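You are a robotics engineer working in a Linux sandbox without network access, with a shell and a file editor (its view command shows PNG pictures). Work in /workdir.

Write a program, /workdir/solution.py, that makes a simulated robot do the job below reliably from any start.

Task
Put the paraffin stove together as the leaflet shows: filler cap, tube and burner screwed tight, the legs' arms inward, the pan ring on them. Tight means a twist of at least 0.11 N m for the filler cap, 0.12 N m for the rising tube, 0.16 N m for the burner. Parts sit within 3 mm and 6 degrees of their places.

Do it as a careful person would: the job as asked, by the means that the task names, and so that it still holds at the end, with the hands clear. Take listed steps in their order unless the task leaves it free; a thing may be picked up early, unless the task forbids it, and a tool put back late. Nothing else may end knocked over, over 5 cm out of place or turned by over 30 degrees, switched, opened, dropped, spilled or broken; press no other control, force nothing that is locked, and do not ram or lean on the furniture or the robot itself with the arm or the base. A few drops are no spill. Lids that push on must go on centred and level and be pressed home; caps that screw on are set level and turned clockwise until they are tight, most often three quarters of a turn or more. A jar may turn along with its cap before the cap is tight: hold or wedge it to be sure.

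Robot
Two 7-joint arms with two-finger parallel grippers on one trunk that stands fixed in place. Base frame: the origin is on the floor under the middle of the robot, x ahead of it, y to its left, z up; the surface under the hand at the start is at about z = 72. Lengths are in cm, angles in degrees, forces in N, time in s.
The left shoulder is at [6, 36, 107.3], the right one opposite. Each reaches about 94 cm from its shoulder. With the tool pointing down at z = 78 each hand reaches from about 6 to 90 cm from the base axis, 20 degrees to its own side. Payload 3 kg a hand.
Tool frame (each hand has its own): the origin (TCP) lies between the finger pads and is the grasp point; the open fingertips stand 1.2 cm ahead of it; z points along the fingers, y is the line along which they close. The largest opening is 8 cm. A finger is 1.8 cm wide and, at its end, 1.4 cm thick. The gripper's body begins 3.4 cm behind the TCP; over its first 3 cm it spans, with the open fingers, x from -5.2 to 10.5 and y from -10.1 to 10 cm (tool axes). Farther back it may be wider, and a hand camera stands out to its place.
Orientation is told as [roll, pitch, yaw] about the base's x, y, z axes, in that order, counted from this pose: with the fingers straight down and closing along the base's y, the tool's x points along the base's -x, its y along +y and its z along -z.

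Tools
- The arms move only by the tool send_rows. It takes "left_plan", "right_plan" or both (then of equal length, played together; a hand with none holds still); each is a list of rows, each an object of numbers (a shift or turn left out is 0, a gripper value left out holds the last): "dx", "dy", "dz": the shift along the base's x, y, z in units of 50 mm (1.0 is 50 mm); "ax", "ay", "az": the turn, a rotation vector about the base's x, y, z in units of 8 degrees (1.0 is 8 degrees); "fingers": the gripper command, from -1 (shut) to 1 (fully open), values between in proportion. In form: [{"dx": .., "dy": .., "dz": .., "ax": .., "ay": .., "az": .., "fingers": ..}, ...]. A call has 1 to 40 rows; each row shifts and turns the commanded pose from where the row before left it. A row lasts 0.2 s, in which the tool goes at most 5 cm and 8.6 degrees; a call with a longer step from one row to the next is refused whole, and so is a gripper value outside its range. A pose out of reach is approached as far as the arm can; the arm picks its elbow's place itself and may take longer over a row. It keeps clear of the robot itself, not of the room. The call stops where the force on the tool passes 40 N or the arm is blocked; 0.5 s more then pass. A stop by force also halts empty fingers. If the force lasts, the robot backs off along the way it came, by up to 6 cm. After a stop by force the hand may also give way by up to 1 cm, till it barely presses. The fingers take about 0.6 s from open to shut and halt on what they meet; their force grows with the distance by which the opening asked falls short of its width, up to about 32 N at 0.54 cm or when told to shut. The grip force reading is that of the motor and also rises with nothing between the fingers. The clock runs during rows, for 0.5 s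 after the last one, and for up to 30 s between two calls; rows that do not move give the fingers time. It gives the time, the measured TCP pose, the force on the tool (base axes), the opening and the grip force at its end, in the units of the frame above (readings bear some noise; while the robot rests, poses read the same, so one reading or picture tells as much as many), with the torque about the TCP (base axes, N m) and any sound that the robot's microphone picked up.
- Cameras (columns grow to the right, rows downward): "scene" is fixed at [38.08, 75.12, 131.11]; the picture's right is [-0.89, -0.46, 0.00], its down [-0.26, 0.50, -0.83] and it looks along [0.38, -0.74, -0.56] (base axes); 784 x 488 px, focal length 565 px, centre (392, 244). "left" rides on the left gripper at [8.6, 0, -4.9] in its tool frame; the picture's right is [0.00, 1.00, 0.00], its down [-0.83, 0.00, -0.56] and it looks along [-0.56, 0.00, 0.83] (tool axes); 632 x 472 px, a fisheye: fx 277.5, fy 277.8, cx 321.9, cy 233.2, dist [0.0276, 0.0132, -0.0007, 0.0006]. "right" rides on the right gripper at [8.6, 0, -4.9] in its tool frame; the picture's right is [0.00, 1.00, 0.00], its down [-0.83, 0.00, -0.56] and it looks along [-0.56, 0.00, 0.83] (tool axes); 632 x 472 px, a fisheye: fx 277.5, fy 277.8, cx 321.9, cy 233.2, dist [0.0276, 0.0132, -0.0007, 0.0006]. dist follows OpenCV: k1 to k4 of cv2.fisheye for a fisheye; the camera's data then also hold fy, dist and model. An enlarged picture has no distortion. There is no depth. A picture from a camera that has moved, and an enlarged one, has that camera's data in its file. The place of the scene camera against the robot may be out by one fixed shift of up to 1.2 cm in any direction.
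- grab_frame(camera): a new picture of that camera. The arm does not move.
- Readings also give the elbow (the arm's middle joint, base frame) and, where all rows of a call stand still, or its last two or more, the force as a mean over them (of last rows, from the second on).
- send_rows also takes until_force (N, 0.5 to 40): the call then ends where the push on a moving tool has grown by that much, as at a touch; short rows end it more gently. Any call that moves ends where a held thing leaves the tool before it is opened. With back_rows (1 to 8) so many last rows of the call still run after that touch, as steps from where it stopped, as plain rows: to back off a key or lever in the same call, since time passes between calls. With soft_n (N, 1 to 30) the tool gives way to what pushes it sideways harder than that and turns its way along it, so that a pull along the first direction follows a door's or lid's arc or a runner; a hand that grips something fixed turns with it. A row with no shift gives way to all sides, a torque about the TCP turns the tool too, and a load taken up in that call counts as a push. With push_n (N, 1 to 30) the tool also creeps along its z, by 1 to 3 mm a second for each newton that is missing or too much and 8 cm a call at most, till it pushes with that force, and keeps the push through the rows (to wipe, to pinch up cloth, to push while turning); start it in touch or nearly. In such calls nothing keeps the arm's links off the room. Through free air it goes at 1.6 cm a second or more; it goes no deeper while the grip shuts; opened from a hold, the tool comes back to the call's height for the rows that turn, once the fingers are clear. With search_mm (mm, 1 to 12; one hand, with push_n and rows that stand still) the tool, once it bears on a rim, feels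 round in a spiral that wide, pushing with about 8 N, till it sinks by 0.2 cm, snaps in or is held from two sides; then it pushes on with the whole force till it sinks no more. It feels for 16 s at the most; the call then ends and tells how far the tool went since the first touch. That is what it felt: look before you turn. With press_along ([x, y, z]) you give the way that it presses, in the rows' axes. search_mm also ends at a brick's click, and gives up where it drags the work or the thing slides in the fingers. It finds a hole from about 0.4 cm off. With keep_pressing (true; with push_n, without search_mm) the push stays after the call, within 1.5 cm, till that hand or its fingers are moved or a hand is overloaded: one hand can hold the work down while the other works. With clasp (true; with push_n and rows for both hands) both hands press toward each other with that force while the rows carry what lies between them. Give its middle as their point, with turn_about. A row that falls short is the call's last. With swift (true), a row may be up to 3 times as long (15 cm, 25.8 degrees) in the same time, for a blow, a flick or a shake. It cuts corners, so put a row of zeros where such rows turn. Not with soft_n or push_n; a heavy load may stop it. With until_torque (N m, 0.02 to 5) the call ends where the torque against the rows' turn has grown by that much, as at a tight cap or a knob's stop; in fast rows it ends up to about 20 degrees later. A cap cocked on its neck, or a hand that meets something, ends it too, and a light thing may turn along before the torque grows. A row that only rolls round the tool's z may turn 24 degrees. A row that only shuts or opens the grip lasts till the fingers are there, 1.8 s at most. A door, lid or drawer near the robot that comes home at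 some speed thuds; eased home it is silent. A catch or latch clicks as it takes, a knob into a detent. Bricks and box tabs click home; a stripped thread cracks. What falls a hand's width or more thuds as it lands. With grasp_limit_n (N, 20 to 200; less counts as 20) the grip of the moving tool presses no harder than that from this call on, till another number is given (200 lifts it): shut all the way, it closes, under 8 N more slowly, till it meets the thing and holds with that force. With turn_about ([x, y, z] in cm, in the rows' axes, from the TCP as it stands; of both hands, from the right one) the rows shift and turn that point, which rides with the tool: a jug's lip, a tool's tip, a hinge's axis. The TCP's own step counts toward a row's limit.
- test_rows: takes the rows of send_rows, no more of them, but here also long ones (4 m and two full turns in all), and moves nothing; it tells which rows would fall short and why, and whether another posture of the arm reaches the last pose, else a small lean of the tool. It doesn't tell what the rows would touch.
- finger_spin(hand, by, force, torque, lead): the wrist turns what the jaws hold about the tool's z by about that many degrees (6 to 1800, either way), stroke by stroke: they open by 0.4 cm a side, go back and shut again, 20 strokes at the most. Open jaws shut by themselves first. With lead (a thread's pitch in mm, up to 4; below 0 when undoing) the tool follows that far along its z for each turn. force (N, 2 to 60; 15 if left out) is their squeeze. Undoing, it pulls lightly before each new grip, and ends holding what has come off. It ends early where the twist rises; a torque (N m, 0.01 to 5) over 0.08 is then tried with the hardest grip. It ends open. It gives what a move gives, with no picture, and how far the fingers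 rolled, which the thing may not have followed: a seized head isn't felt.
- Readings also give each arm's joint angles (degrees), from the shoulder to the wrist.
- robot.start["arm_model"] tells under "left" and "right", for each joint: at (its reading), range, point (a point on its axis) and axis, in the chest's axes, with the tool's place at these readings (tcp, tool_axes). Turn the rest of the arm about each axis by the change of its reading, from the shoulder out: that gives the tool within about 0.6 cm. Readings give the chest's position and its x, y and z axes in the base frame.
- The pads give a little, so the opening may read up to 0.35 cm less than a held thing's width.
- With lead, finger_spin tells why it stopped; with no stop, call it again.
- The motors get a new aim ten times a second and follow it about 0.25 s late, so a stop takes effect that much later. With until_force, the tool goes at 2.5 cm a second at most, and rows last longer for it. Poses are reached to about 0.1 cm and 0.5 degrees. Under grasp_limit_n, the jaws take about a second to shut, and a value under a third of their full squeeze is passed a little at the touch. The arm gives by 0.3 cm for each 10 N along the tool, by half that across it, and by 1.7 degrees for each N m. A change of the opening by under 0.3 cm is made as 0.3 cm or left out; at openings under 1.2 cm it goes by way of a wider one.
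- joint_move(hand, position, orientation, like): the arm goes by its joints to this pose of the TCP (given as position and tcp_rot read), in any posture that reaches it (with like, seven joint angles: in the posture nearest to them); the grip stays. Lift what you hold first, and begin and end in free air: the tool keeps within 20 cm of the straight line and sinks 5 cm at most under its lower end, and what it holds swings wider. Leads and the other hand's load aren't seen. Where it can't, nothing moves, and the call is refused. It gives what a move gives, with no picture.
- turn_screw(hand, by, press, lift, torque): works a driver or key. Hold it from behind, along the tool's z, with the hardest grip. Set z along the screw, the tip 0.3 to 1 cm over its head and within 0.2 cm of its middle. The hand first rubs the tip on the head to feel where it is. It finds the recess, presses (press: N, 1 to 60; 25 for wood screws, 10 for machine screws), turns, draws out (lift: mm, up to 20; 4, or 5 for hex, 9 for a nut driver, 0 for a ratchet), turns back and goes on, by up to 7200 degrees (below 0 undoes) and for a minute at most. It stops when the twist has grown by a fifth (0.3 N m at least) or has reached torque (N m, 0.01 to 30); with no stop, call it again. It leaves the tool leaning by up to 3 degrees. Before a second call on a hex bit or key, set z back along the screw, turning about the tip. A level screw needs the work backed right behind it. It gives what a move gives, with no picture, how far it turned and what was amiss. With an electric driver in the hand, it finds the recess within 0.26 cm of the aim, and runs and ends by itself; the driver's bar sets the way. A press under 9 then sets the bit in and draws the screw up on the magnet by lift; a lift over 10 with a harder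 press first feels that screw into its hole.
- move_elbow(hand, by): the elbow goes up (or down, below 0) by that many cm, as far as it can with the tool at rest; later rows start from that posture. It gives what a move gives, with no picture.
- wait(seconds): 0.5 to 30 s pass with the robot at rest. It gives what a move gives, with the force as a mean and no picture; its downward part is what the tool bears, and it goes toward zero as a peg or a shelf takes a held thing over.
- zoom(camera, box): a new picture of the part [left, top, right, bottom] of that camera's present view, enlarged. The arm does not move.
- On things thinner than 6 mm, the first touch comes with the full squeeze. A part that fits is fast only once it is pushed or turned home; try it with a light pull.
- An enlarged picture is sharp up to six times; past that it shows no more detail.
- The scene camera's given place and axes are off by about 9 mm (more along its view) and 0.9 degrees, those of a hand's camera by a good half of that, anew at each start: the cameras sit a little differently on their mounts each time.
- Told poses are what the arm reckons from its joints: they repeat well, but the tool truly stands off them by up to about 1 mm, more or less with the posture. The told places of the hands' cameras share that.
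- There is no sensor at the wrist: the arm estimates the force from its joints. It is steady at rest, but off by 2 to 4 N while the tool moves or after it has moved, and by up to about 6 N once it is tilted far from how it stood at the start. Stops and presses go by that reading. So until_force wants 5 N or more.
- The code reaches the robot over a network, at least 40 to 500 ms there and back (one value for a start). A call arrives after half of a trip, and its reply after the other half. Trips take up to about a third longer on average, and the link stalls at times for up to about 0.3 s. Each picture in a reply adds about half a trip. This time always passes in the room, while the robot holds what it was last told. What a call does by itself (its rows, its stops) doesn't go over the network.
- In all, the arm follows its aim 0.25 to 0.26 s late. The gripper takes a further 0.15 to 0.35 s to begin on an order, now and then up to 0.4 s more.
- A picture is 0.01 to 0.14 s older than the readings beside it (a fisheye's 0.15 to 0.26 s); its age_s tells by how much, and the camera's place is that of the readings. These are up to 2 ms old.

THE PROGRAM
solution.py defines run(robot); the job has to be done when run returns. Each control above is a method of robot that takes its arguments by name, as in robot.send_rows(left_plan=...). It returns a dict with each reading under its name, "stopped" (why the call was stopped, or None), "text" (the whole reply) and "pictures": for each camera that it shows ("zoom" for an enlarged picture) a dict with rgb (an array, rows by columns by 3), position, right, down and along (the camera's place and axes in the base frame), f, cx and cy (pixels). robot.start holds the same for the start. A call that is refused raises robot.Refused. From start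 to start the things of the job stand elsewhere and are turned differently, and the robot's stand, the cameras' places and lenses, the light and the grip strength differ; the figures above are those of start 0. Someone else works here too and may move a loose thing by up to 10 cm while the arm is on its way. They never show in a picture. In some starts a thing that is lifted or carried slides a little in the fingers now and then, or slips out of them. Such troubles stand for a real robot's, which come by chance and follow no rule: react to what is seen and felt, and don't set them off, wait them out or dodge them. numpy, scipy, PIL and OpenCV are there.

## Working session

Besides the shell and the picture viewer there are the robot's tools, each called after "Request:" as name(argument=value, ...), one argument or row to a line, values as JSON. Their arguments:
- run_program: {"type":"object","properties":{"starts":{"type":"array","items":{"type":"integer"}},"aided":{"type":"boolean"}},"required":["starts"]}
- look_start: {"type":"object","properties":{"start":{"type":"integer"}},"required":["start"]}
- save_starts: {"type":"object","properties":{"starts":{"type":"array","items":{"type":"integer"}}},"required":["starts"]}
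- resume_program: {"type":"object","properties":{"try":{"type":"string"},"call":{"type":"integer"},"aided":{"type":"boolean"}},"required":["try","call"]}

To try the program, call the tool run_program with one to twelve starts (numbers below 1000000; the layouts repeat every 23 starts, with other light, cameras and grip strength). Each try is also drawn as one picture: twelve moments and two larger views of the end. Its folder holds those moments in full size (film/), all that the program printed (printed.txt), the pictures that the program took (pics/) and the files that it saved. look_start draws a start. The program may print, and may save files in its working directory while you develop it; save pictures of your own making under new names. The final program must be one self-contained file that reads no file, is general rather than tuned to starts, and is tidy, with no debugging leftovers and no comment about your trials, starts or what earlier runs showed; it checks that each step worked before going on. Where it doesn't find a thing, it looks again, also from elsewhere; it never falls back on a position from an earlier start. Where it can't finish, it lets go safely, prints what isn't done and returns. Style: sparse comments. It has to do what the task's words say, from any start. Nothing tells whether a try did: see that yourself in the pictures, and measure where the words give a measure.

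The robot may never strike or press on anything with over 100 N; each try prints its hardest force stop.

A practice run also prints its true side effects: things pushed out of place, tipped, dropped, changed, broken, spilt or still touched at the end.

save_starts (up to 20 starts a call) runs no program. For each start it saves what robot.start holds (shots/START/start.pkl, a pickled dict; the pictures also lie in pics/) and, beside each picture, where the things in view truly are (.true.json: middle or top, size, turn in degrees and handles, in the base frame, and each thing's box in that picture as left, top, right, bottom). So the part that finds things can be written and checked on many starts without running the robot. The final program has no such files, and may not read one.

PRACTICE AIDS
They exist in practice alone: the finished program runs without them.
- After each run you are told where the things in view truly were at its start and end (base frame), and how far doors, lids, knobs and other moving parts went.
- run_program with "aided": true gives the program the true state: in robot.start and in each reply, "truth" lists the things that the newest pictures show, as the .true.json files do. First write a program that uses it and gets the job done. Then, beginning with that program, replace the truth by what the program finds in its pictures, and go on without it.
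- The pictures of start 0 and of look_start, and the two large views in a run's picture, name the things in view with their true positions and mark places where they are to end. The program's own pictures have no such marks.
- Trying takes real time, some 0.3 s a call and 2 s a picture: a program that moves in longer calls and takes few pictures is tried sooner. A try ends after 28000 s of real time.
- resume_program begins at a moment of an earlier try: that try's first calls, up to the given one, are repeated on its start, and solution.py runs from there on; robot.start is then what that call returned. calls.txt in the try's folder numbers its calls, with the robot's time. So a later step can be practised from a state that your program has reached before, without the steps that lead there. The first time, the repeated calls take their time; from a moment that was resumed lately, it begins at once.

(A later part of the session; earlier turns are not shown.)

```bash
cd /workdir/dev; cat p0_head.py p1_vision.py p2_models.py
```

```text
"""Assembles the paraffin stove in the order of its leaflet. Lengths in cm, angles in degrees."""
import collections
import copy
import functools
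import itertools

import cv2
import numpy as np
from scipy import ndimage
from scipy.spatial import cKDTree
from scipy.spatial.transform import Rotation

EX, EY, EZ = np.eye(3)
DOWN = np.diag([-1.0, 1.0, -1.0])
TABLE = 72.0


def rot(vector):
    return Rotation.from_rotvec(np.asarray(vector, float), degrees=True).as_matrix()


def rotvec(R):
    return Rotation.from_matrix(R[..., :3, :3]).as_rotvec(degrees=True)


def pose(p=(0, 0, 0), R=np.eye(3)):
    T = np.eye(4)
    T[:3, :3], T[:3, 3] = R, p
    return T


def flat(x, y, z, yaw=0.0):
    return pose((x, y, z), rot(EZ * yaw))


def apply(T, P):
    return np.asarray(P, float) @ T[:3, :3].T + T[:3, 3]


def shifted(T, d):
    return pose(T[:3, 3] + d, T[:3, :3])


def nudged(T, twist):
    return pose(T[:3, 3] + twist[:3], rot(twist[3:]) @ T[:3, :3])


inv, norm = np.linalg.inv, np.linalg.norm


def unit(v):
    return v / np.maximum(norm(v, axis=-1, keepdims=True), 1e-12)


def heading(v):
    return np.degrees(np.arctan2(v[1], v[0]))


def angle(a, b):
    return np.degrees(np.arccos(np.clip(unit(a) @ unit(b), -1, 1)))


def turned(T, pivot, vector):
    return pose(pivot, rot(vector)) @ shifted(T, -pivot)


def swung(T, pivot, point, seen):
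    """T turned about a pivot, so that one of its points moves toward where it was seen."""
    return turned(T, pivot, unit(np.cross(point - pivot, seen - pivot)) * angle(point - pivot, seen - pivot))


def first(items):
    return items[0]


def second(items):
    return items[1]


def wrap(a, period=360.0):
    return (a + period / 2) % period - period / 2


# ---------------------------------------------------------------- pictures and edge fitting

class View:
    """A picture with its camera's pose T (columns: right, down, along)."""

    def __init__(self, picture, T):
        self.picture, self.T = picture, T
        self.eye = T[:3, 3]
        self.rgb = picture["rgb"]
        self.f = np.array([picture["f"], picture.get("fy", picture["f"])])
        self.centre = np.array([picture["cx"], picture["cy"]]) - 0.5
        self.dist = picture["dist"] if picture.get("model") == "fisheye" else None
        self.smooth = cv2.GaussianBlur(self.rgb.astype(np.float32), (0, 0), 0.7)

    def project(self, P):
        q = (P - self.eye) @ self.T[:3, :3]
        if self.dist is None:
            return self.centre + self.f * q[..., :2] / np.maximum(q[..., 2:], 0.1)
        r = np.maximum(norm(q[..., :2], axis=-1, keepdims=True), 1e-9)
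        t = np.arctan2(r, q[..., 2:])
        k1, k2, k3, k4 = self.dist
        t2 = t * t
        return self.centre + self.f * q[..., :2] / r * t * (1 + t2 * (k1 + t2 * (k2 + t2 * (k3 + t2 * k4))))

    def inside(self, uv, margin=3):
        h, w = self.rgb.shape[:2]
        ok = ((uv > margin) & (uv < (w - 1 - margin, h - 1 - margin))).all(-1)
        if self.dist is not None:
            ok &= norm(uv - self.centre, axis=-1) < 305
        return ok

    def sample(self, uv):
        uv = uv.astype(np.float32)
        return cv2.remap(self.smooth, uv[..., 0], uv[..., 1], cv2.INTER_LINEAR, borderMode=cv2.BORDER_REPLICATE)

    def scale(self, P):
        """Pixels per cm at P."""
        return self.f[0] / norm(P - self.eye)

    def silhouette(self, faces):
        mask = np.zeros(self.rgb.shape[:2], np.uint8)
        ahead = ((faces - self.eye) @ self.T[:3, 2]).min(1) > 0.5
        for corners in np.rint(self.project(faces[ahead]) * 8).astype(np.int32):
            cv2.fillConvexPoly(mask, corners, 1, shift=3)
        return mask


class Mesh:
    """Solids as (vertices, faces); its creases and outline are the edges that a picture shows."""

    def __init__(self, *solids, wires=(), short_edges=1.0):
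        vertices, triangles, edges = [], [], []
        for V, faces in solids:
            base, sides = len(vertices), {}
            vertices += list(V)
            for face in faces:
                Q = V[list(face)]
                n = unit(np.cross(Q, np.roll(Q, -1, 0)).sum(0))
                triangles += [(base + face[0], base + a, base + b) for a, b in zip(face[1:], face[2:])]
                for a, b in zip(face, face[1:] + face[:1]):
                    sides.setdefault((min(a, b), max(a, b)), []).append(n)
            edges += [(base + a, base + b, n[0], n[-1]) for (a, b), n in sides.items()]
        for a, b in wires:
            edges.append((len(vertices), len(vertices) + 1, np.zeros(3), np.zeros(3)))
            vertices += [a, b]
        self.V = np.array(vertices, float)
        self.triangles = np.array(triangles, int).reshape(-1, 3)
        self.a, self.b, self.n0, self.n1 = (np.array(column) for column in zip(*edges))
        self.wire = ~self.n0.any(1)
        self.crease = (self.n0 * self.n1).sum(1) < np.cos(np.radians(33))
        self.focus = np.zeros(3), np.inf
        self.weight = np.where(norm(self.V[self.a] - self.V[self.b], axis=1) < 0.55, short_edges, 1.0)

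    def near(self, point, radius):
        """The same mesh, with only the edges within a ball counting."""
        part = copy.copy(self)
        part.focus = point, radius
        return part

    def faces_at(self, T):
        return apply(T, self.V)[self.triangles]

    def cloud(self):
        """Points all over the surface, about 0.4 cm apart."""
        points = []
        for a, b, c in self.V[self.triangles]:
            n = int(max(norm(b - a), norm(c - a), norm(c - b)) / 0.3) + 1
            i, j = np.triu_indices(n + 1)
            points.append(a + np.outer(i / n, b - a) + np.outer(1 - j / n, c - a))
        points = np.concatenate(points)
        return points[np.unique(np.rint(points / 0.4), axis=0, return_index=True)[1]]

    def edge_points(self, T, view, blockers=(), gap=7.0):
        """Evenly spaced visible edge points, as vertex pairs and the fractions between them."""
        eye = apply(inv(T), view.eye)
        sight = eye - self.V[self.a]
        front0, front1 = (self.n0 * sight).sum(1) > 0, (self.n1 * sight).sum(1) > 0
        shown = np.flatnonzero((front0 != front1) | (self.crease & front0) | self.wire)
        V = apply(T, self.V)
        uv = view.project(V)
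        length = np.minimum(norm(uv[self.a[shown]] - uv[self.b[shown]], axis=1), 900) * self.weight[shown]
        ends = np.cumsum(length)
        at = np.arange(gap / 2, ends[-1], gap)
        k = np.searchsorted(ends, at)
        s = 1 - (ends[k] - at) / length[k]
        a, b, outline = self.a[shown[k]], self.b[shown[k]], (front0 != front1)[shown[k]] | self.wire[shown[k]]
        P = V[a] + s[:, None] * (V[b] - V[a])
        ok = view.inside(view.project(P)) & ((P - view.eye) @ view.T[:3, 2] > 1)
        ok &= norm(P - apply(T, self.focus[0]), axis=1) < self.focus[1]
        ok[ok] = ~hidden(P[ok], view.eye, np.concatenate([V[self.triangles], *blockers]))
        return a[ok], b[ok], s[ok], outline[ok]


def hidden(P, eye, triangles):
    A = triangles - eye
    normal = np.cross(A[:, 1] - A[:, 0], A[:, 2] - A[:, 0])
    front = (normal * A[:, 0]).sum(1) < -1e-9
    A, normal, D = A[front], normal[front], P - eye
    hit = np.ones((len(P), len(A)), bool)
    for i in range(3):
        hit &= D @ np.cross(A[:, i], A[:, (i + 1) % 3]).T <= 1e-9
    rows, cols = np.nonzero(hit)
    t = (normal[cols] * A[cols, 0]).sum(1) / np.minimum((normal[cols] * D[rows]).sum(1), -1e-12)
    out = np.zeros(len(P), bool)
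    out[rows[(1 - t) * norm(D[rows], axis=1) > 0.04]] = True
    return out


def lathe(profile, sides=48, T=np.eye(4)):
    """Solid of revolution from (radius, height) pairs, counter-clockwise in that plane."""
    phi = (np.arange(sides) + 0.5) * 2 * np.pi / sides
    V, rings = [], []
    for r, z in profile:
        rings.append([len(V) + (i if r else 0) for i in range(sides)])
        V += [(r * np.cos(p), r * np.sin(p), z) for p in (phi if r else phi[:1])]
    if profile[0] == profile[-1]:
        rings[-1] = rings[0]
    faces = [list(dict.fromkeys([lo[i - 1], lo[i], hi[i], hi[i - 1]]))
             for lo, hi in zip(rings, rings[1:]) for i in range(sides)]
    return apply(T, V), faces


def stack(rectangles, T=np.eye(4)):
    """Solid through rectangles (half x, half y, height), closed at both ends."""
    V = [(sx * x, sy * y, z) for x, y, z in rectangles for sx, sy in ((1, 1), (-1, 1), (-1, -1), (1, -1))]
    top = len(V) - 4
    faces = [[k + (i + 3) % 4, k + i, k + 4 + i, k + 4 + (i + 3) % 4] for k in range(0, top, 4) for i in range(4)]
    return apply(T, V), faces + [[3, 2, 1, 0], [top, top + 1, top + 2, top + 3]]


def box(low, high):
    low, high = np.array(low, float), np.array(high, float)
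    x, y, z = (high - low) / 2
    return stack([(x, y, -z), (x, y, z)], pose((low + high) / 2))


def sheet(outline, half):
    """Flat part from its (x, z) outline, counter-clockwise, all of it in sight of its first corner."""
    n = len(outline)
    V = np.array([(x, y, z) for y in (-half, half) for x, z in outline])
    faces = [[i, (i - 1) % n, n + (i - 1) % n, n + i] for i in range(n)]
    return V, faces + [list(range(n)), [n] + list(range(2 * n - 1, n, -1))]


class Probe:
    """Edge strength of a picture along the normals of a mesh's edge points."""

    def __init__(self, mesh, T, view, reach, blockers=()):
        self.view, self.reach = view, reach
        gap = np.clip(0.1 * view.scale(T[:3, 3]), 3.0, 7.0)
        self.a, self.b, self.s, self.outline = mesh.edge_points(T, view, blockers, gap)
        V = apply(T, mesh.V)
        self.P = self.points(V)
        self.uv = view.project(self.P)
        along = unit(view.project(self.P + 0.02 * unit(V[self.b] - V[self.a])) - self.uv)
        self.normal = along[:, ::-1] * (1, -1)
        self.steps = np.arange(-reach, reach + 1.0)
        self.slope = np.zeros((len(self.P), len(self.steps)))
        if len(self.P):
            line = self.uv[:, None] + self.normal[:, None] * np.arange(-reach - 1, reach + 2.0)[:, None]
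            colour = sum(view.sample(line + k * along[:, None]) for k in (-2.4, -1.2, 0, 1.2, 2.4)) / 5
            self.slope = norm(colour[:, 2:] - colour[:, :-2], axis=2) / 2

    def points(self, V):
        return V[self.a] + self.s[:, None] * (V[self.b] - V[self.a])

    def offsets(self, P):
        return ((self.view.project(P) - self.uv) * self.normal).sum(-1)

    def jacobian(self, origin):
        arm = self.P - origin
        moves = [np.broadcast_to(e, arm.shape) for e in np.eye(3)] + [np.cross(e, arm) * np.pi / 180 for e in np.eye(3)]
        return np.stack([self.offsets(self.P + 0.01 * m) / 0.01 for m in moves], 1)

    def peaks(self):
        """Strength (0 to 1) and exact place of each local maximum."""
        g = self.slope
        left, right = np.roll(g, 1, 1), np.roll(g, -1, 1)
        top = (g >= left) & (g > right)
        top[:, [0, -1]] = False
        place = self.steps + np.where(top, 0.5 * (right - left) / np.maximum(2 * g - left - right, 1e-6), 0)
        return top * g * g / (g * g + 9.0), place


def fit(mesh, T, views, spread, blockers=(), search=0.0):
    """Moves a mesh onto the edges in the views. spread is the doubt in x, y, z and the three turns;
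    search (cm) first tries shifts that wide. Returns the pose and the share of edges that match."""
    spread = np.maximum(np.array(spread, float), 1e-4)
    scale = max(view.scale(T[:3, 3]) for view in views)

    def probes(reach):
        found = [Probe(mesh, T, view, reach, blockers) for view in views]
        J = np.concatenate([p.jacobian(T[:3, 3]) for p in found])
        strength, place = (np.concatenate(c) for c in zip(*(p.peaks() for p in found)))
        return J, strength, place

    if search:
        reach = int(search * scale * 1.3) + 6
        J, strength, _ = probes(reach)
        if len(J) < 12:
            return T, 0.0
        step = max(search / 14, 1.5 / scale)
        field = ndimage.gaussian_filter1d(strength, max(1.0, 0.6 * step * scale), axis=1)
        weak = np.linalg.eigh((J[:, :3] * spread[:3]).T @ (J[:, :3] * spread[:3]))[1]
        axes = [unit(spread[:3] * weak[:, i]) for i in (2, 1, 0)]
        ticks = np.arange(-search, search + 1e-6, step)
        depths = np.linspace(-search, search, 7) if spread[:3].min() > 0.1 else [0.0]
        shifts = np.array(list(itertools.product(ticks, ticks, depths))) @ np.array(axes)
        index = np.clip(np.rint(shifts @ J[:, :3].T).astype(int) + reach, 0, 2 * reach)
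        T = shifted(T, shifts[field[np.arange(len(J)), index].sum(1).argmax()])
    moved = np.zeros(6)
    for widths in ((7, 5, 4), (4, 3, 2.2), (2.2, 1.5, 1.2), (1.2, 1.0, 1.0)):
        J, strength, place = probes(int(2.5 * widths[0]) + 3)
        if len(J) < 12:
            return T, 0.0
        delta, rows = np.zeros(6), np.arange(len(J))
        for width in np.repeat(widths, 2):
            miss = place - (J @ delta)[:, None]
            pull = strength * np.exp(-0.5 * (miss / width) ** 2)
            best = pull.argmax(1)
            w = pull[rows, best] / (2.0 * width) ** 2
            delta = np.linalg.solve((J.T * w) @ J + np.diag(spread ** -2),
                                    (J.T * w) @ place[rows, best] - moved * spread ** -2)
        T, moved = nudged(T, delta), moved + delta
    return T, float((strength * np.exp(-0.5 * (miss / 1.5) ** 2)).max(1).mean())


def best_fit(mesh, guesses, views, spread, blockers):
    return max((fit(mesh, T, views, spread, blockers) for T in guesses), key=second)


# ---------------------------------------------------------------- shapes of the things

SOCKET_RADIUS, SOCKET_FLOOR, SOCKET_TOP, SOCKET_ANGLES = 7.04, 2.0, 5.0, (90, 210, 330)
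FILLER_AT, DOME_TOP = (0.0, -4.3), 6.5


def tank_mesh():
    dome = [(4.45 + 1.74 * np.cos(t), 4.27 + 2.0 * np.sin(t)) for t in np.linspace(0, 1.3, 7)]
    pump = [(0, 0), (0.9, 0), (0.9, 1.25), (1.04, 1.25), (1.04, 2.06), (0.2, 2.06), (0.2, 3.2),
            (0.9, 3.34), (0.9, 3.55), (0, 3.8)]
    neck = [(0, 5.3), (1.1, 5.3), (1.1, 7.2), (0.48, 7.2), (0.48, 7.92), (0.4, 8.1), (0, 8.1)]
    socket = [(0.82, 0.52, 0), (0.855, 0.555, SOCKET_TOP), (0.72, 0.42, SOCKET_TOP), (0.57, 0.27, 4.7)]
    return Mesh(
        lathe([(0, 1.54), (6.265, 1.54), (6.265, 1.7), (6.19, 1.9)] + dome + [(0, DOME_TOP)]),
        lathe([(0, 6), (1.2, 6), (1.2, 7.0), (0.385, 7.0), (0.385, 7.85), (0.29, 8.0), (0, 8.0)], 24),
        lathe(neck, 24, pose((*FILLER_AT, 0))),
        lathe(pump, 20, flat(0, 0, 0, 30) @ pose((5.6, 0, 4.65), rot((0, 68, 0)))),
        *[stack(socket, flat(0, 0, 0, a) @ pose((SOCKET_RADIUS, 0, 0))) for a in SOCKET_ANGLES])


def pad_edges(opening):
    lines = []
    for side in (1, -1):
        for ends in (((0.741, 0.15, 1.083), (0.741, 0.85, 1.083)), ((0.865, 0.954, 0.85), (0.865, 0.954, -0.45)),
                     ((0.78, 0.811, -0.584), (-0.72, 0.811, -0.584)), ((-0.807, 0.12, -0.584), (-0.807, 0.75, -0.584))):
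            lines.append([(x, side * (opening / 2 + y), z) for x, y, z in ends])
    return Mesh(wires=lines)


def finger_faces(opening):
    """Slightly oversized fingers and palm, as what hides things from the hand's camera."""
    solids = [box((-2.2, -10.2, -10), (2.2, 10.2, -3.3))]
    for side in (1, -1):
        for low, high in (((-0.95, -0.04, -0.66), (0.95, 1.6, 1.3)), ((-1.0, 0.75, -1.6), (1.0, 2.4, -0.5)),
                          ((-1.1, 1.2, -3.4), (1.1, 2.9, -1.5))):
            y = sorted(side * (opening / 2 + v) for v in (low[1], high[1]))
            solids.append(box((low[0], y[0], low[2]), (high[0], y[1], high[2])))
    return Mesh(*solids).faces_at(np.eye(4))


PROFILES = {
    "filler cap": (12, [(0, 1.0), (0.52, 1.0), (0.52, 0), (1.1, 0), (1.1, 1.2), (0.8, 1.4), (0, 1.4)]),
    "rising tube": (12, [(0, 1.2), (0.43, 1.2), (0.43, 0.08), (0.52, 0), (1.1, 0), (1.1, 2.2), (0.75, 2.4), (0.75, 3.2),
                         (0.9, 3.2), (0.9, 3.4), (0.385, 3.4), (0.385, 4.5), (0.29, 4.7), (0, 4.7)]),
    "spirit cup": (48, [(0.45, 0), (2.0, 0), (2.2, 0.2), (2.2, 1.2), (2.05, 1.2), (2.05, 0.5), (2.02, 0.4),
                        (1.95, 0.33), (1.85, 0.3), (0.45, 0.3), (0.45, 0)]),
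    "burner": (48, [(0, 1.2), (0.43, 1.2), (0.43, 0), (1.3, 0), (1.3, 1.6), (2.1, 2.1), (2.1, 3.2), (0.8, 3.2),
                    (0.8, 3.85), (0.65, 4.0), (0, 4.0)]),
    "inner cap": (48, [(0, 1.0), (0.9, 1.0), (0.9, 0), (1.25, 0), (1.25, 1.15), (1.1, 1.3), (0, 1.3)]),
    "outer cap": (48, [(0, 1.0), (1.44, 0), (1.8, 0), (1.8, 1.55), (1.4, 1.8), (0, 1.8)]),
    "pan ring": (48, [(4.8, 0), (6.2, 0), (6.2, 0.77), (4.8, 0.77), (4.8, 0)]),
}
MESHES = {name: Mesh(lathe(profile, sides)) for name, (sides, profile) in PROFILES.items()}
MESHES["tank"] = tank_mesh()
LEGS = ("first leg", "second leg", "third leg")
MESHES.update(dict.fromkeys(LEGS, Mesh(sheet([(-0.5, 14.1), (-0.5, 0), (0.5, 0), (0.5, 16), (-0.1, 16), (-0.5, 15.5),
                                              (-0.5, 15.2), (-3.4, 15.2), (-3.4, 14.7)], 0.2), short_edges=3.0)))
LEG_TOP = np.array([-1.2, 0, 15.0])
LEG_ARM, LEG_SHAFT = np.linspace((-3.2, 0, 15.2), (0.3, 0, 15.2), 8), np.linspace((0, 0, 0.4), (0, 0, 15.6), 16)
SLOTS = [pose((0, y, 0.8)) for y in (-5.5, 0, 5.5)]
SLOT_WALLS = [(1.4, 1.1, 0), (1.4, 1.1, 2.8), (0.68, 0.38, 2.8), (0.57, 0.27, 2.5)]
MESHES["holder"] = Mesh(box((-3, -8, 0), (3, 8, 0.8)), *[stack(SLOT_WALLS, T) for T in SLOTS])

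SMALL = ("filler cap", "rising tube", "spirit cup", "burner", "inner cap", "outer cap")
ORDER = SMALL + LEGS + ("pan ring",)
SOCKETS = [flat(0, 0, 0, a) @ pose((SOCKET_RADIUS, 0, SOCKET_FLOOR)) for a in SOCKET_ANGLES]
SEATS = {"filler cap": (*FILLER_AT, 7.2), "rising tube": (0, 0, 7.0), "spirit cup": (0, 0, 10.4),
         "burner": (0, 0, 10.7), "inner cap": (0, 0, 13.9), "outer cap": (0, 0, 13.9), "pan ring": (0, 0, 17.2)}
TINTS = {"inner cap": "cool", "outer cap": "dark", "pan ring": "dark", **dict.fromkeys(LEGS, "cool")}
```

```bash
cd /workdir/dev; cat p3_arm.py p4_find.py
```

```text
# ---------------------------------------------------------------- one arm

SHOULDERS = {"left": np.array([6.0, 36.0, 107.3]), "right": np.array([6.0, -36.0, 107.3])}
ROLL_RANGE = {"left": (-195.0, 105.0), "right": (-105.0, 195.0)}
FULL_REACH, STRAIGHT_ELBOW = 71.9, 26.8


def wrist(side, p, z):
    """Distance from the shoulder to the wrist, and the way from the tool's axis to the wrist."""
    to_shoulder = SHOULDERS[side] - (p - 20.7 * z)
    way = unit(to_shoulder - (to_shoulder @ z) * z)
    return norm(to_shoulder - 8.8 * way), way


def roll_of(side, T):
    """The last joint's angle, roughly, counted anticlockwise from above."""
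    z, way = T[:3, 2], wrist(side, T[:3, 3], T[:3, 2])[1]
    middle = np.mean(ROLL_RANGE[side])
    return middle + wrap(np.degrees(np.arctan2(-np.cross(way, T[:3, 0]) @ z, way @ T[:3, 0])) - middle)


def with_roll(side, p, z, roll):
    x = rot(-z * roll) @ wrist(side, p, z)[1]
    return pose(p, np.column_stack([x, np.cross(z, x), z]))


class Arm:
    def __init__(self, robot, side, readings):
        self.robot, self.side, self.readings = robot, side, readings
        self.aim = self.T
        picture = self.call("grab_frame", camera=side)["pictures"][side]
        self.mount = inv(self.T) @ pose(picture["position"], Rotation.from_matrix(
            np.column_stack([picture["right"], picture["down"], picture["along"]])).as_matrix())
        self.lens = View(picture, np.eye(4))

    def reading(self, name):
        return np.array(self.readings[f"{self.side}_{name}"], float)

    @property
    def T(self):
        turn = Rotation.from_euler("xyz", self.reading("tcp_rot"), degrees=True).as_matrix()
        return pose(self.reading("position"), turn @ DOWN)

    @property
    def opening(self):
        return float(self.reading("opening"))

    @property
    def squeeze(self):
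        return float(self.reading("grasp_force"))

    def call(self, name, **arguments):
        reply = getattr(self.robot, name)(**arguments)
        self.readings.update(reply)
        return reply

    def rows(self, poses, opening=None):
        rows, last = [], self.aim
        for T in poses:
            step = np.r_[(T[:3, 3] - last[:3, 3]) / 5, rotvec(T[:3, :3] @ last[:3, :3].T) / 8]
            rows.append(dict(zip(("dx", "dy", "dz", "ax", "ay", "az"), map(float, step))))
            last = T
        if opening is not None:
            rows[0]["fingers"] = float(np.clip(opening / 4 - 1, -1, 1))
        return rows

    def follow(self, poses, opening=None, **options):
        """Sends the tool through the poses; returns why it stopped early, if it did."""
        for i in range(0, len(poses), 40):
            part = poses[i:i + 40]
            stopped = self.call("send_rows", **{f"{self.side}_plan": self.rows(part, opening)}, **options)["stopped"]
            off = inv(part[-1]) @ self.T
            self.aim = self.T if stopped or norm(off[:3, 3]) > 0.16 or norm(rotvec(off)) > 0.9 else part[-1]
            if stopped or (i + 40 < len(poses) and (norm(off[:3, 3]) > 0.8 or norm(rotvec(off)) > 1)):
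                return stopped or f"the {self.side} hand fell short"
        return None

    def between(self, A, B, step=4.0, turn=7.5):
        """Poses from A to B on a straight line, the last joint keeping within its range."""
        rolls = roll_of(self.side, A), roll_of(self.side, B)

        def rolling(s):
            T = A + s * (B - A)
            return with_roll(self.side, T[:3, 3], unit(T[:3, 2]), rolls[0] + s * (rolls[1] - rolls[0]))

        def straight(s):
            return nudged(A, s * np.r_[B[:3, 3] - A[:3, 3], rotvec(B[:3, :3] @ A[:3, :3].T)])

        at = straight if abs(rolls[1] - rolls[0]) < 60 else rolling
        count = max(1, int(np.ceil(norm(B[:3, 3] - A[:3, 3]) / step)))
        while True:
            poses = [at(s) for s in np.linspace(0, 1, count + 1)]
            widest = max(norm(rotvec(P[:3, :3] @ Q[:3, :3].T)) for P, Q in zip(poses, poses[1:]))
            if widest <= turn:
                return poses[1:]
            count = max(count + 1, int(count * widest / turn))

    def go(self, *targets, opening=None, step=4.0, turn=7.5, **options):
        poses = []
        for T in targets:
            poses += self.between(poses[-1] if poses else self.aim, T, step, turn)
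        return self.follow(poses, opening, **options)

    def settle(self, target):
        """Takes out the last fraction of a millimetre that the joints' friction leaves."""
        for _ in range(3):
            miss = np.r_[target[:3, 3] - self.T[:3, 3], rotvec(target[:3, :3] @ self.T[:3, :3].T)]
            if norm(miss[:3] * (1, 1, 0.5)) < 0.03 and norm(miss[3:]) < 0.3 or norm(miss) > 3:
                break
            self.follow([nudged(self.aim, 0.8 * miss)])

    def restore_elbow(self):
        """Rows can't bend back an elbow that has gone past straight; its joints can, with the tool staying put."""
        angles = self.reading("joint angles")
        past = STRAIGHT_ELBOW - angles[3]
        if past > 5:
            self.call("joint_move", hand=self.side, position=self.reading("position").tolist(),
                      orientation=self.reading("tcp_rot").tolist(),
                      like=(angles + past * np.array([0, -1.1, 0, 2, 0, -0.9, 0])).tolist())
            self.aim = self.T

    def can_reach(self, *targets):
        poses = [self.aim]
        for T in targets:
            poses += self.between(poses[-1], T, 25, 60)
        return "fall short" not in self.robot.test_rows(**{f"{self.side}_plan": self.rows(poses[1:41])})["text"]

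    def grip(self, opening, **options):
        self.follow([self.aim], opening, **options)

    def frame(self):
        return View(self.call("grab_frame", camera=self.side)["pictures"][self.side], self.T @ self.mount)

    def look(self, point, radius):
        """An enlarged picture of a ball around a point in the base frame."""
        camera = self.T @ self.mount
        q = apply(inv(camera), point)
        u, v = self.lens.project(q) + 0.5
        half = float(np.clip(self.lens.f[0] * np.arcsin(min(radius / norm(q), 0.8)), 53, 200))
        u, v = float(np.clip(u, half, 632 - half)), float(np.clip(v, half, 472 - half))
        reply = self.call("zoom", camera=self.side, box=[u - half, v - half, u + half, v + half])
        return View(reply["pictures"]["zoom"], camera)

    def blockers(self):
        return apply(self.T, finger_faces(self.opening))

    def calibrate(self):
        """Finds the camera's true seat on the hand from its view of the open finger pads."""
        T, half = self.T, self.opening / 2
        self.mount = pose(-pad_shift(View(self.frame().picture, self.mount), half)) @ self.mount
        views = [self.look(apply(T, (0, side * (half + 0.5), 0.2)), 1.9) for side in (1, -1)]
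        pads, doubt = pad_edges(self.opening), (1, 1, 1, 1.5, 1.5, 1.5)
        found, score = fit(pads, fit(pads, T, views, doubt, search=0.3)[0], views, doubt)
        if score > 0.7:
            self.mount = inv(found) @ T @ self.mount
        return score


def pad_shift(view, half):
    """Where the dark pads seem to be in the tool's frame, to a millimetre or so."""
    along, across = (-0.4, 0, 0.4, 0.8), (-0.6, 0, 0.6)
    dark = [(0.865, y, z) for y in (0.45, 0.83) for z in along] + [(x, y, -0.584) for x in across for y in (0.2, 0.68)]
    light = ([(0.865, 1.1, z) for z in along] + [(x, 0.96, -0.6) for x in across]
             + [(0.85, y, 1.28) for y in (0.3, 0.7)] + [(-1.1, y, -0.584) for y in (0.2, 0.6)])
    P = np.array([(x, side * (half + y), z) for x, y, z in dark + light for side in (1, -1)])
    sign = np.repeat([-1 / len(dark)] * len(dark) + [1 / len(light)] * len(light), 2)
    level = 0.45 * np.median(view.smooth[100:400, 100:530])
    best = np.zeros(3)
    for ticks in (np.arange(-2.1, 2.11, 0.14), np.arange(-0.2, 0.21, 0.04)):
        shifts = best + np.array(list(itertools.product(ticks, repeat=3)))
        grey = view.sample(view.project(shifts[:, None] + P)).mean(-1)
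        best = shifts[(np.tanh(2.5 * (grey / level - 1)) @ sign).argmax()]
    return best


# ---------------------------------------------------------------- finding things on the table

CELL = 0.25
GRID = np.stack(np.meshgrid(np.arange(44, 108, CELL), np.arange(-60, 66, CELL), TABLE, indexing="ij"), -1)[:, :, 0]
LYING, TIPPED, UPSIDE_DOWN = rot((0, 90, 0)), rot((0, 69, 0)), rot((180, 0, 0))
CIRCLE = rot(np.outer(np.arange(0, 360, 20), EZ))[..., 0]


def middle(name):
    V = MESHES[name].V
    return np.array([0, 0, V[:, 2].max() / 2])


def hoop(name):
    """A circle of points within a round part."""
    return middle(name) + (MESHES[name].V[:, 0].max() - 0.35) * CIRCLE


def resting(name, R, x=0.0, y=0.0):
    """Pose of a thing that rests on the table, turned by R, with its middle over (x, y)."""
    centre = R @ middle(name)
    return pose((x - centre[0], y - centre[1], TABLE - (MESHES[name].V @ R[2]).min()), R)


def postures(name, fallen):
    """The ways in which a thing may rest, each as the list of its headings."""
    def headings(R, span, step):
        return [rot(EZ * a) @ R for a in range(0, span, step)]

    if name == "tank":
        return [headings(np.eye(3), 360, 4)]
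    if name == "holder":
        return [headings(np.eye(3), 180, 6)]
    if name in LEGS:
        return [headings(rot((side, 0, 0)), 360, 4) for side in (90, -90) if fallen]
    ways = [[np.eye(3)]]
    if name in SMALL and (fallen or name == "rising tube"):
        ways.append(headings(LYING, 360, 15))
    if fallen and name == "burner":
        ways.append(headings(TIPPED, 360, 15))
    if fallen and name not in ("rising tube", "burner", "pan ring"):
        ways.append([UPSIDE_DOWN])
    return ways


def way_up(name, T, view):
    """The black cap has the same edges either way up: only the darkness of its hollow tells which it is."""
    if name != "outer cap" or abs(T[2, 2]) < 0.9:
        return T
    top = apply(T, middle(name)) + middle(name)
    within, rim = view.sample(view.project(top + np.multiply.outer((1.05, 1.6), CIRCLE))).mean(-1)
    return resting(name, UPSIDE_DOWN if np.percentile(within, 20) < 0.5 * np.median(rim) else np.eye(3), *top[:2])


def disc(radius):
    return cv2.getStructuringElement(cv2.MORPH_ELLIPSE, (2 * int(radius) + 1,) * 2)


def grown(mask, radius):
    return cv2.dilate(mask, disc(radius))


@functools.cache
def stencils(name, fallen):
    """For each resting pose, the outline from above as a filter: positive on the thing, negative around it."""
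    half = int((norm(MESHES[name].V - middle(name), axis=1).max() + 1) / CELL)
    out = []
    for turns in postures(name, fallen):
        out.append([])
        for R in turns:
            mask = np.zeros((2 * half + 1,) * 2, np.uint8)
            for corners in np.rint((MESHES[name].faces_at(resting(name, R))[..., 1::-1] / CELL + half) * 8):
                cv2.fillConvexPoly(mask, corners.astype(np.int32), 1, shift=3)
            rim = grown(mask, 0.8 / CELL) - mask
            out[-1].append((R, np.float32(mask / mask.sum() - rim / rim.sum())))
    return out


class Overview:
    """A wide picture, sorted by how its colours differ from the table's."""

    def __init__(self, view, fingers):
        self.view, self.fingers, self.known = view, fingers, {}
        self.clear = 1 - grown(view.silhouette(fingers), 6)
        logs = np.log(view.smooth + 4)
        top = self.chart(self.clear, 0) * (abs(GRID[..., 0] - 74) < 14) * (abs(GRID[..., 1]) < 48) > 0.5
        warmth, light = (c - np.median(self.chart(c, 0)[top]) for c in (logs[..., 0] - logs[..., 2], logs[..., 1]))
        warm = np.clip((warmth - 0.09) / 0.14, 0, 1)
        self.tints = {"warm": warm, "cool": np.clip((-warmth - 0.05) / 0.09, 0, 1),
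                      "dark": np.clip((-light - 0.45) / 0.35, 0, 1) * (1 - warm)}

    def at(self, image, P):
        uv = np.float32(self.view.project(P))
        return cv2.remap(np.float32(image), uv[..., 0], uv[..., 1], cv2.INTER_LINEAR)

    def chart(self, image, height):
        """The image redrawn on a level plane at that height over the table."""
        return self.at(image, GRID + EZ * height)

    def cover(self, poses):
        """Marks the things at these poses, and no others, as accounted for."""
        self.known = {name: self.known.get(name) for name in poses}
        for name, T in poses.items():
            if not self.known[name]:
                faces = MESHES[name].faces_at(T)
                self.known[name] = faces, grown(self.view.silhouette(faces), 2)

    def blockers(self, name):
        return [self.fingers] + [faces for other, (faces, _) in self.known.items() if other != name]

    def open_for(self, name):
        masks = [mask for other, (_, mask) in self.known.items() if other != name]
        return self.clear & (1 - np.maximum.reduce(masks)) if masks else self.clear

    def share_seen(self, name, T):
        uv = self.view.project(apply(T, MESHES[name].cloud))
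        u, v = np.int32(uv[self.view.inside(uv)]).T
        return self.open_for(name)[v, u].sum() / len(uv)

    def contrast(self, name, T):
        """How much more of the thing's own colour lies within its outline than around it."""
        mask, seen = self.view.silhouette(MESHES[name].faces_at(T)), self.open_for(name)
        rim = grown(mask, 0.6 * self.view.scale(T[:3, 3])) - mask
        within, around = (self.tints[TINTS.get(name, "warm")][(m & seen) > 0] for m in (mask, rim))
        return within.mean() - around.mean() if len(within) and len(around) else 0.0

    def lacks(self, name, T, play):
        """Whether the top of a steel or black part is in sight, and yet its colour doesn't show within that play."""
        P = apply(T, LEG_ARM if name in LEGS else hoop(name) + middle(name))
        covered = hidden(P, self.view.eye, np.concatenate(self.blockers(name)))
        P = P[self.view.inside(self.view.project(P), 12) & ~covered]
        tint = grown(self.tints[TINTS[name]], play * self.view.scale(T[:3, 3]))
        return len(P) > 5 and self.at(tint, P[None]).mean() < 0.5

    def unexplained(self, name):
        """Charts of where a part's colour shows though no known thing has it, and of where it could show."""
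        twins = [mask for other, (_, mask) in self.known.items() if TINTS.get(other) == TINTS[name]]
        free = self.clear * (1 - grown(np.maximum.reduce(twins + [0 * self.clear]), 3))
        tint = self.chart(self.tints[TINTS[name]] * (1 - self.tints["dark"] * (TINTS[name] != "dark")), 0)
        free = self.chart(free, 0)
        return cv2.morphologyEx(tint, cv2.MORPH_TOPHAT, disc(2.6 / CELL)) * free, free

    def refit(self, name, T, search=0.8):
        T, score = fit(MESHES[name], T, [self.view], (0.6, 0.6, 0.02, 0, 0, 6), self.blockers(name), search)
        return score * self.contrast(name, T), name, T

    def guesses(self, name, fallen, region):
        """Rated poses within a region of the grid in which the thing could be what the picture shows."""
        tint = self.tints[TINTS.get(name, "warm")] * self.open_for(name)
        for posture in stencils(name, fallen):
            height = apply(resting(name, posture[0][0]), middle(name))[2] - TABLE
            chart = self.chart(tint, 0.8 if name == "holder" else height)
            match = np.array([cv2.filter2D(chart, -1, stencil) for _, stencil in posture])
            best = match.max(0) * region
            peaks = np.argwhere((best == ndimage.maximum_filter(best, 13)) & (best > max(0.35, best.max() - 0.35)))
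            for i, j in sorted(peaks, key=lambda at: -best[tuple(at)])[:4]:
                T = resting(name, posture[match[:, i, j].argmax()][0], *GRID[i, j, :2])
                if self.share_seen(name, T) < (0.9 if name == "tank" else 0.7):
                    continue
                guess = self.refit(name, T, 1.5 if name == "tank" else 0.8)
                yield guess
                if len(posture) > 1:
                    turns = [resting(name, R, *apply(guess[2], middle(name))[:2]) for R, _ in posture]
                    score = np.array([self.contrast(name, T) for T in turns])
                    tops = np.flatnonzero((score >= np.roll(score, 1)) & (score >= np.roll(score, -1)))
                    for k in sorted(tops, key=lambda k: -score[k])[:3]:
                        yield self.refit(name, turns[k])

    def bare_table(self):
        return self.chart(self.clear * (np.maximum.reduce(list(self.tints.values())) < 0.3), 0) > 0.5

    def leaflet_foot(self):
        """The frame of the line where the table's colour gives way to paper, with x pointing behind it."""
        paper, table = self.chart(self.clear * self.tints["cool"], 0), self.bare_table()
        best = 0.0, None
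        for x, yaw in itertools.product(np.arange(84, 105, 0.5), range(-12, 13, 2)):
            T = flat(x, 5, TABLE, yaw)
            before, behind = (cells(apply(T, np.outer(np.arange(-18, 19), EY) + EX * d)) for d in (-0.7, 0.7))
            best = max(best, ((table[before] * paper[behind]).mean(), T), key=first)
        return best


def propped_pose(name, overviews, usable):
    """The rough pose of a part that leans on other things, and how well the pictures agree on it."""
    charts = [(seen.view.eye, usable * np.array(seen.unexplained(name))) for seen in overviews]

    def evidence(P):
        colour, shown = sum(chart[(..., *cells(eye + (P - eye) * (eye[2] - TABLE) / (eye[2] - P[..., 2:])))]
                            for eye, chart in charts)
        return colour / np.maximum(shown, 5) * (P[..., 2] > TABLE)

    space = GRID[::2, ::2, None] + np.outer(np.arange(0.3, 20, 0.6), EZ)
    seeds, rng = space[evidence(space) > 0.5], np.random.default_rng(0)
    if not len(seeds):
        return None, 0.0
    spine = (LEG_SHAFT if name in LEGS else hoop(name)) - middle(name)
    R = Rotation.random(30000, rng).as_matrix()
    centres = rng.choice(seeds, len(R)) - np.einsum("nij,nj->ni", R, rng.choice(spine, len(R)))
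    for spread in np.geomspace(0.8, 0.05, 12):
        score = evidence(centres[:, None] + np.einsum("nij,kj->nki", R, spine)).mean(1)
        best = np.argsort(-score)[:40].repeat(60)
        noise = rng.normal(0, spread, (len(best), 6)) * (np.arange(len(best)) % 60 > 0)[:, None]
        centres, R = centres[best] + noise[:, :3], rot(8 * noise[:, 3:]) @ R[best]
    z = R[0, :, 2] * np.sign(R[0, 2, 2]) if name in (*LEGS, "pan ring") else EZ
    x = unit(np.cross(EZ + 1e-3 * EX, z))
    return pose(centres[0], np.column_stack([x, np.cross(z, x), z])) @ pose(-middle(name)), score.max()


def cells(P):
    index = np.rint((P[..., :2] - GRID[0, 0, :2]) / CELL).astype(int)
    return tuple(np.moveaxis(np.clip(index, 0, np.array(GRID.shape[:2]) - 1), -1, 0))
```

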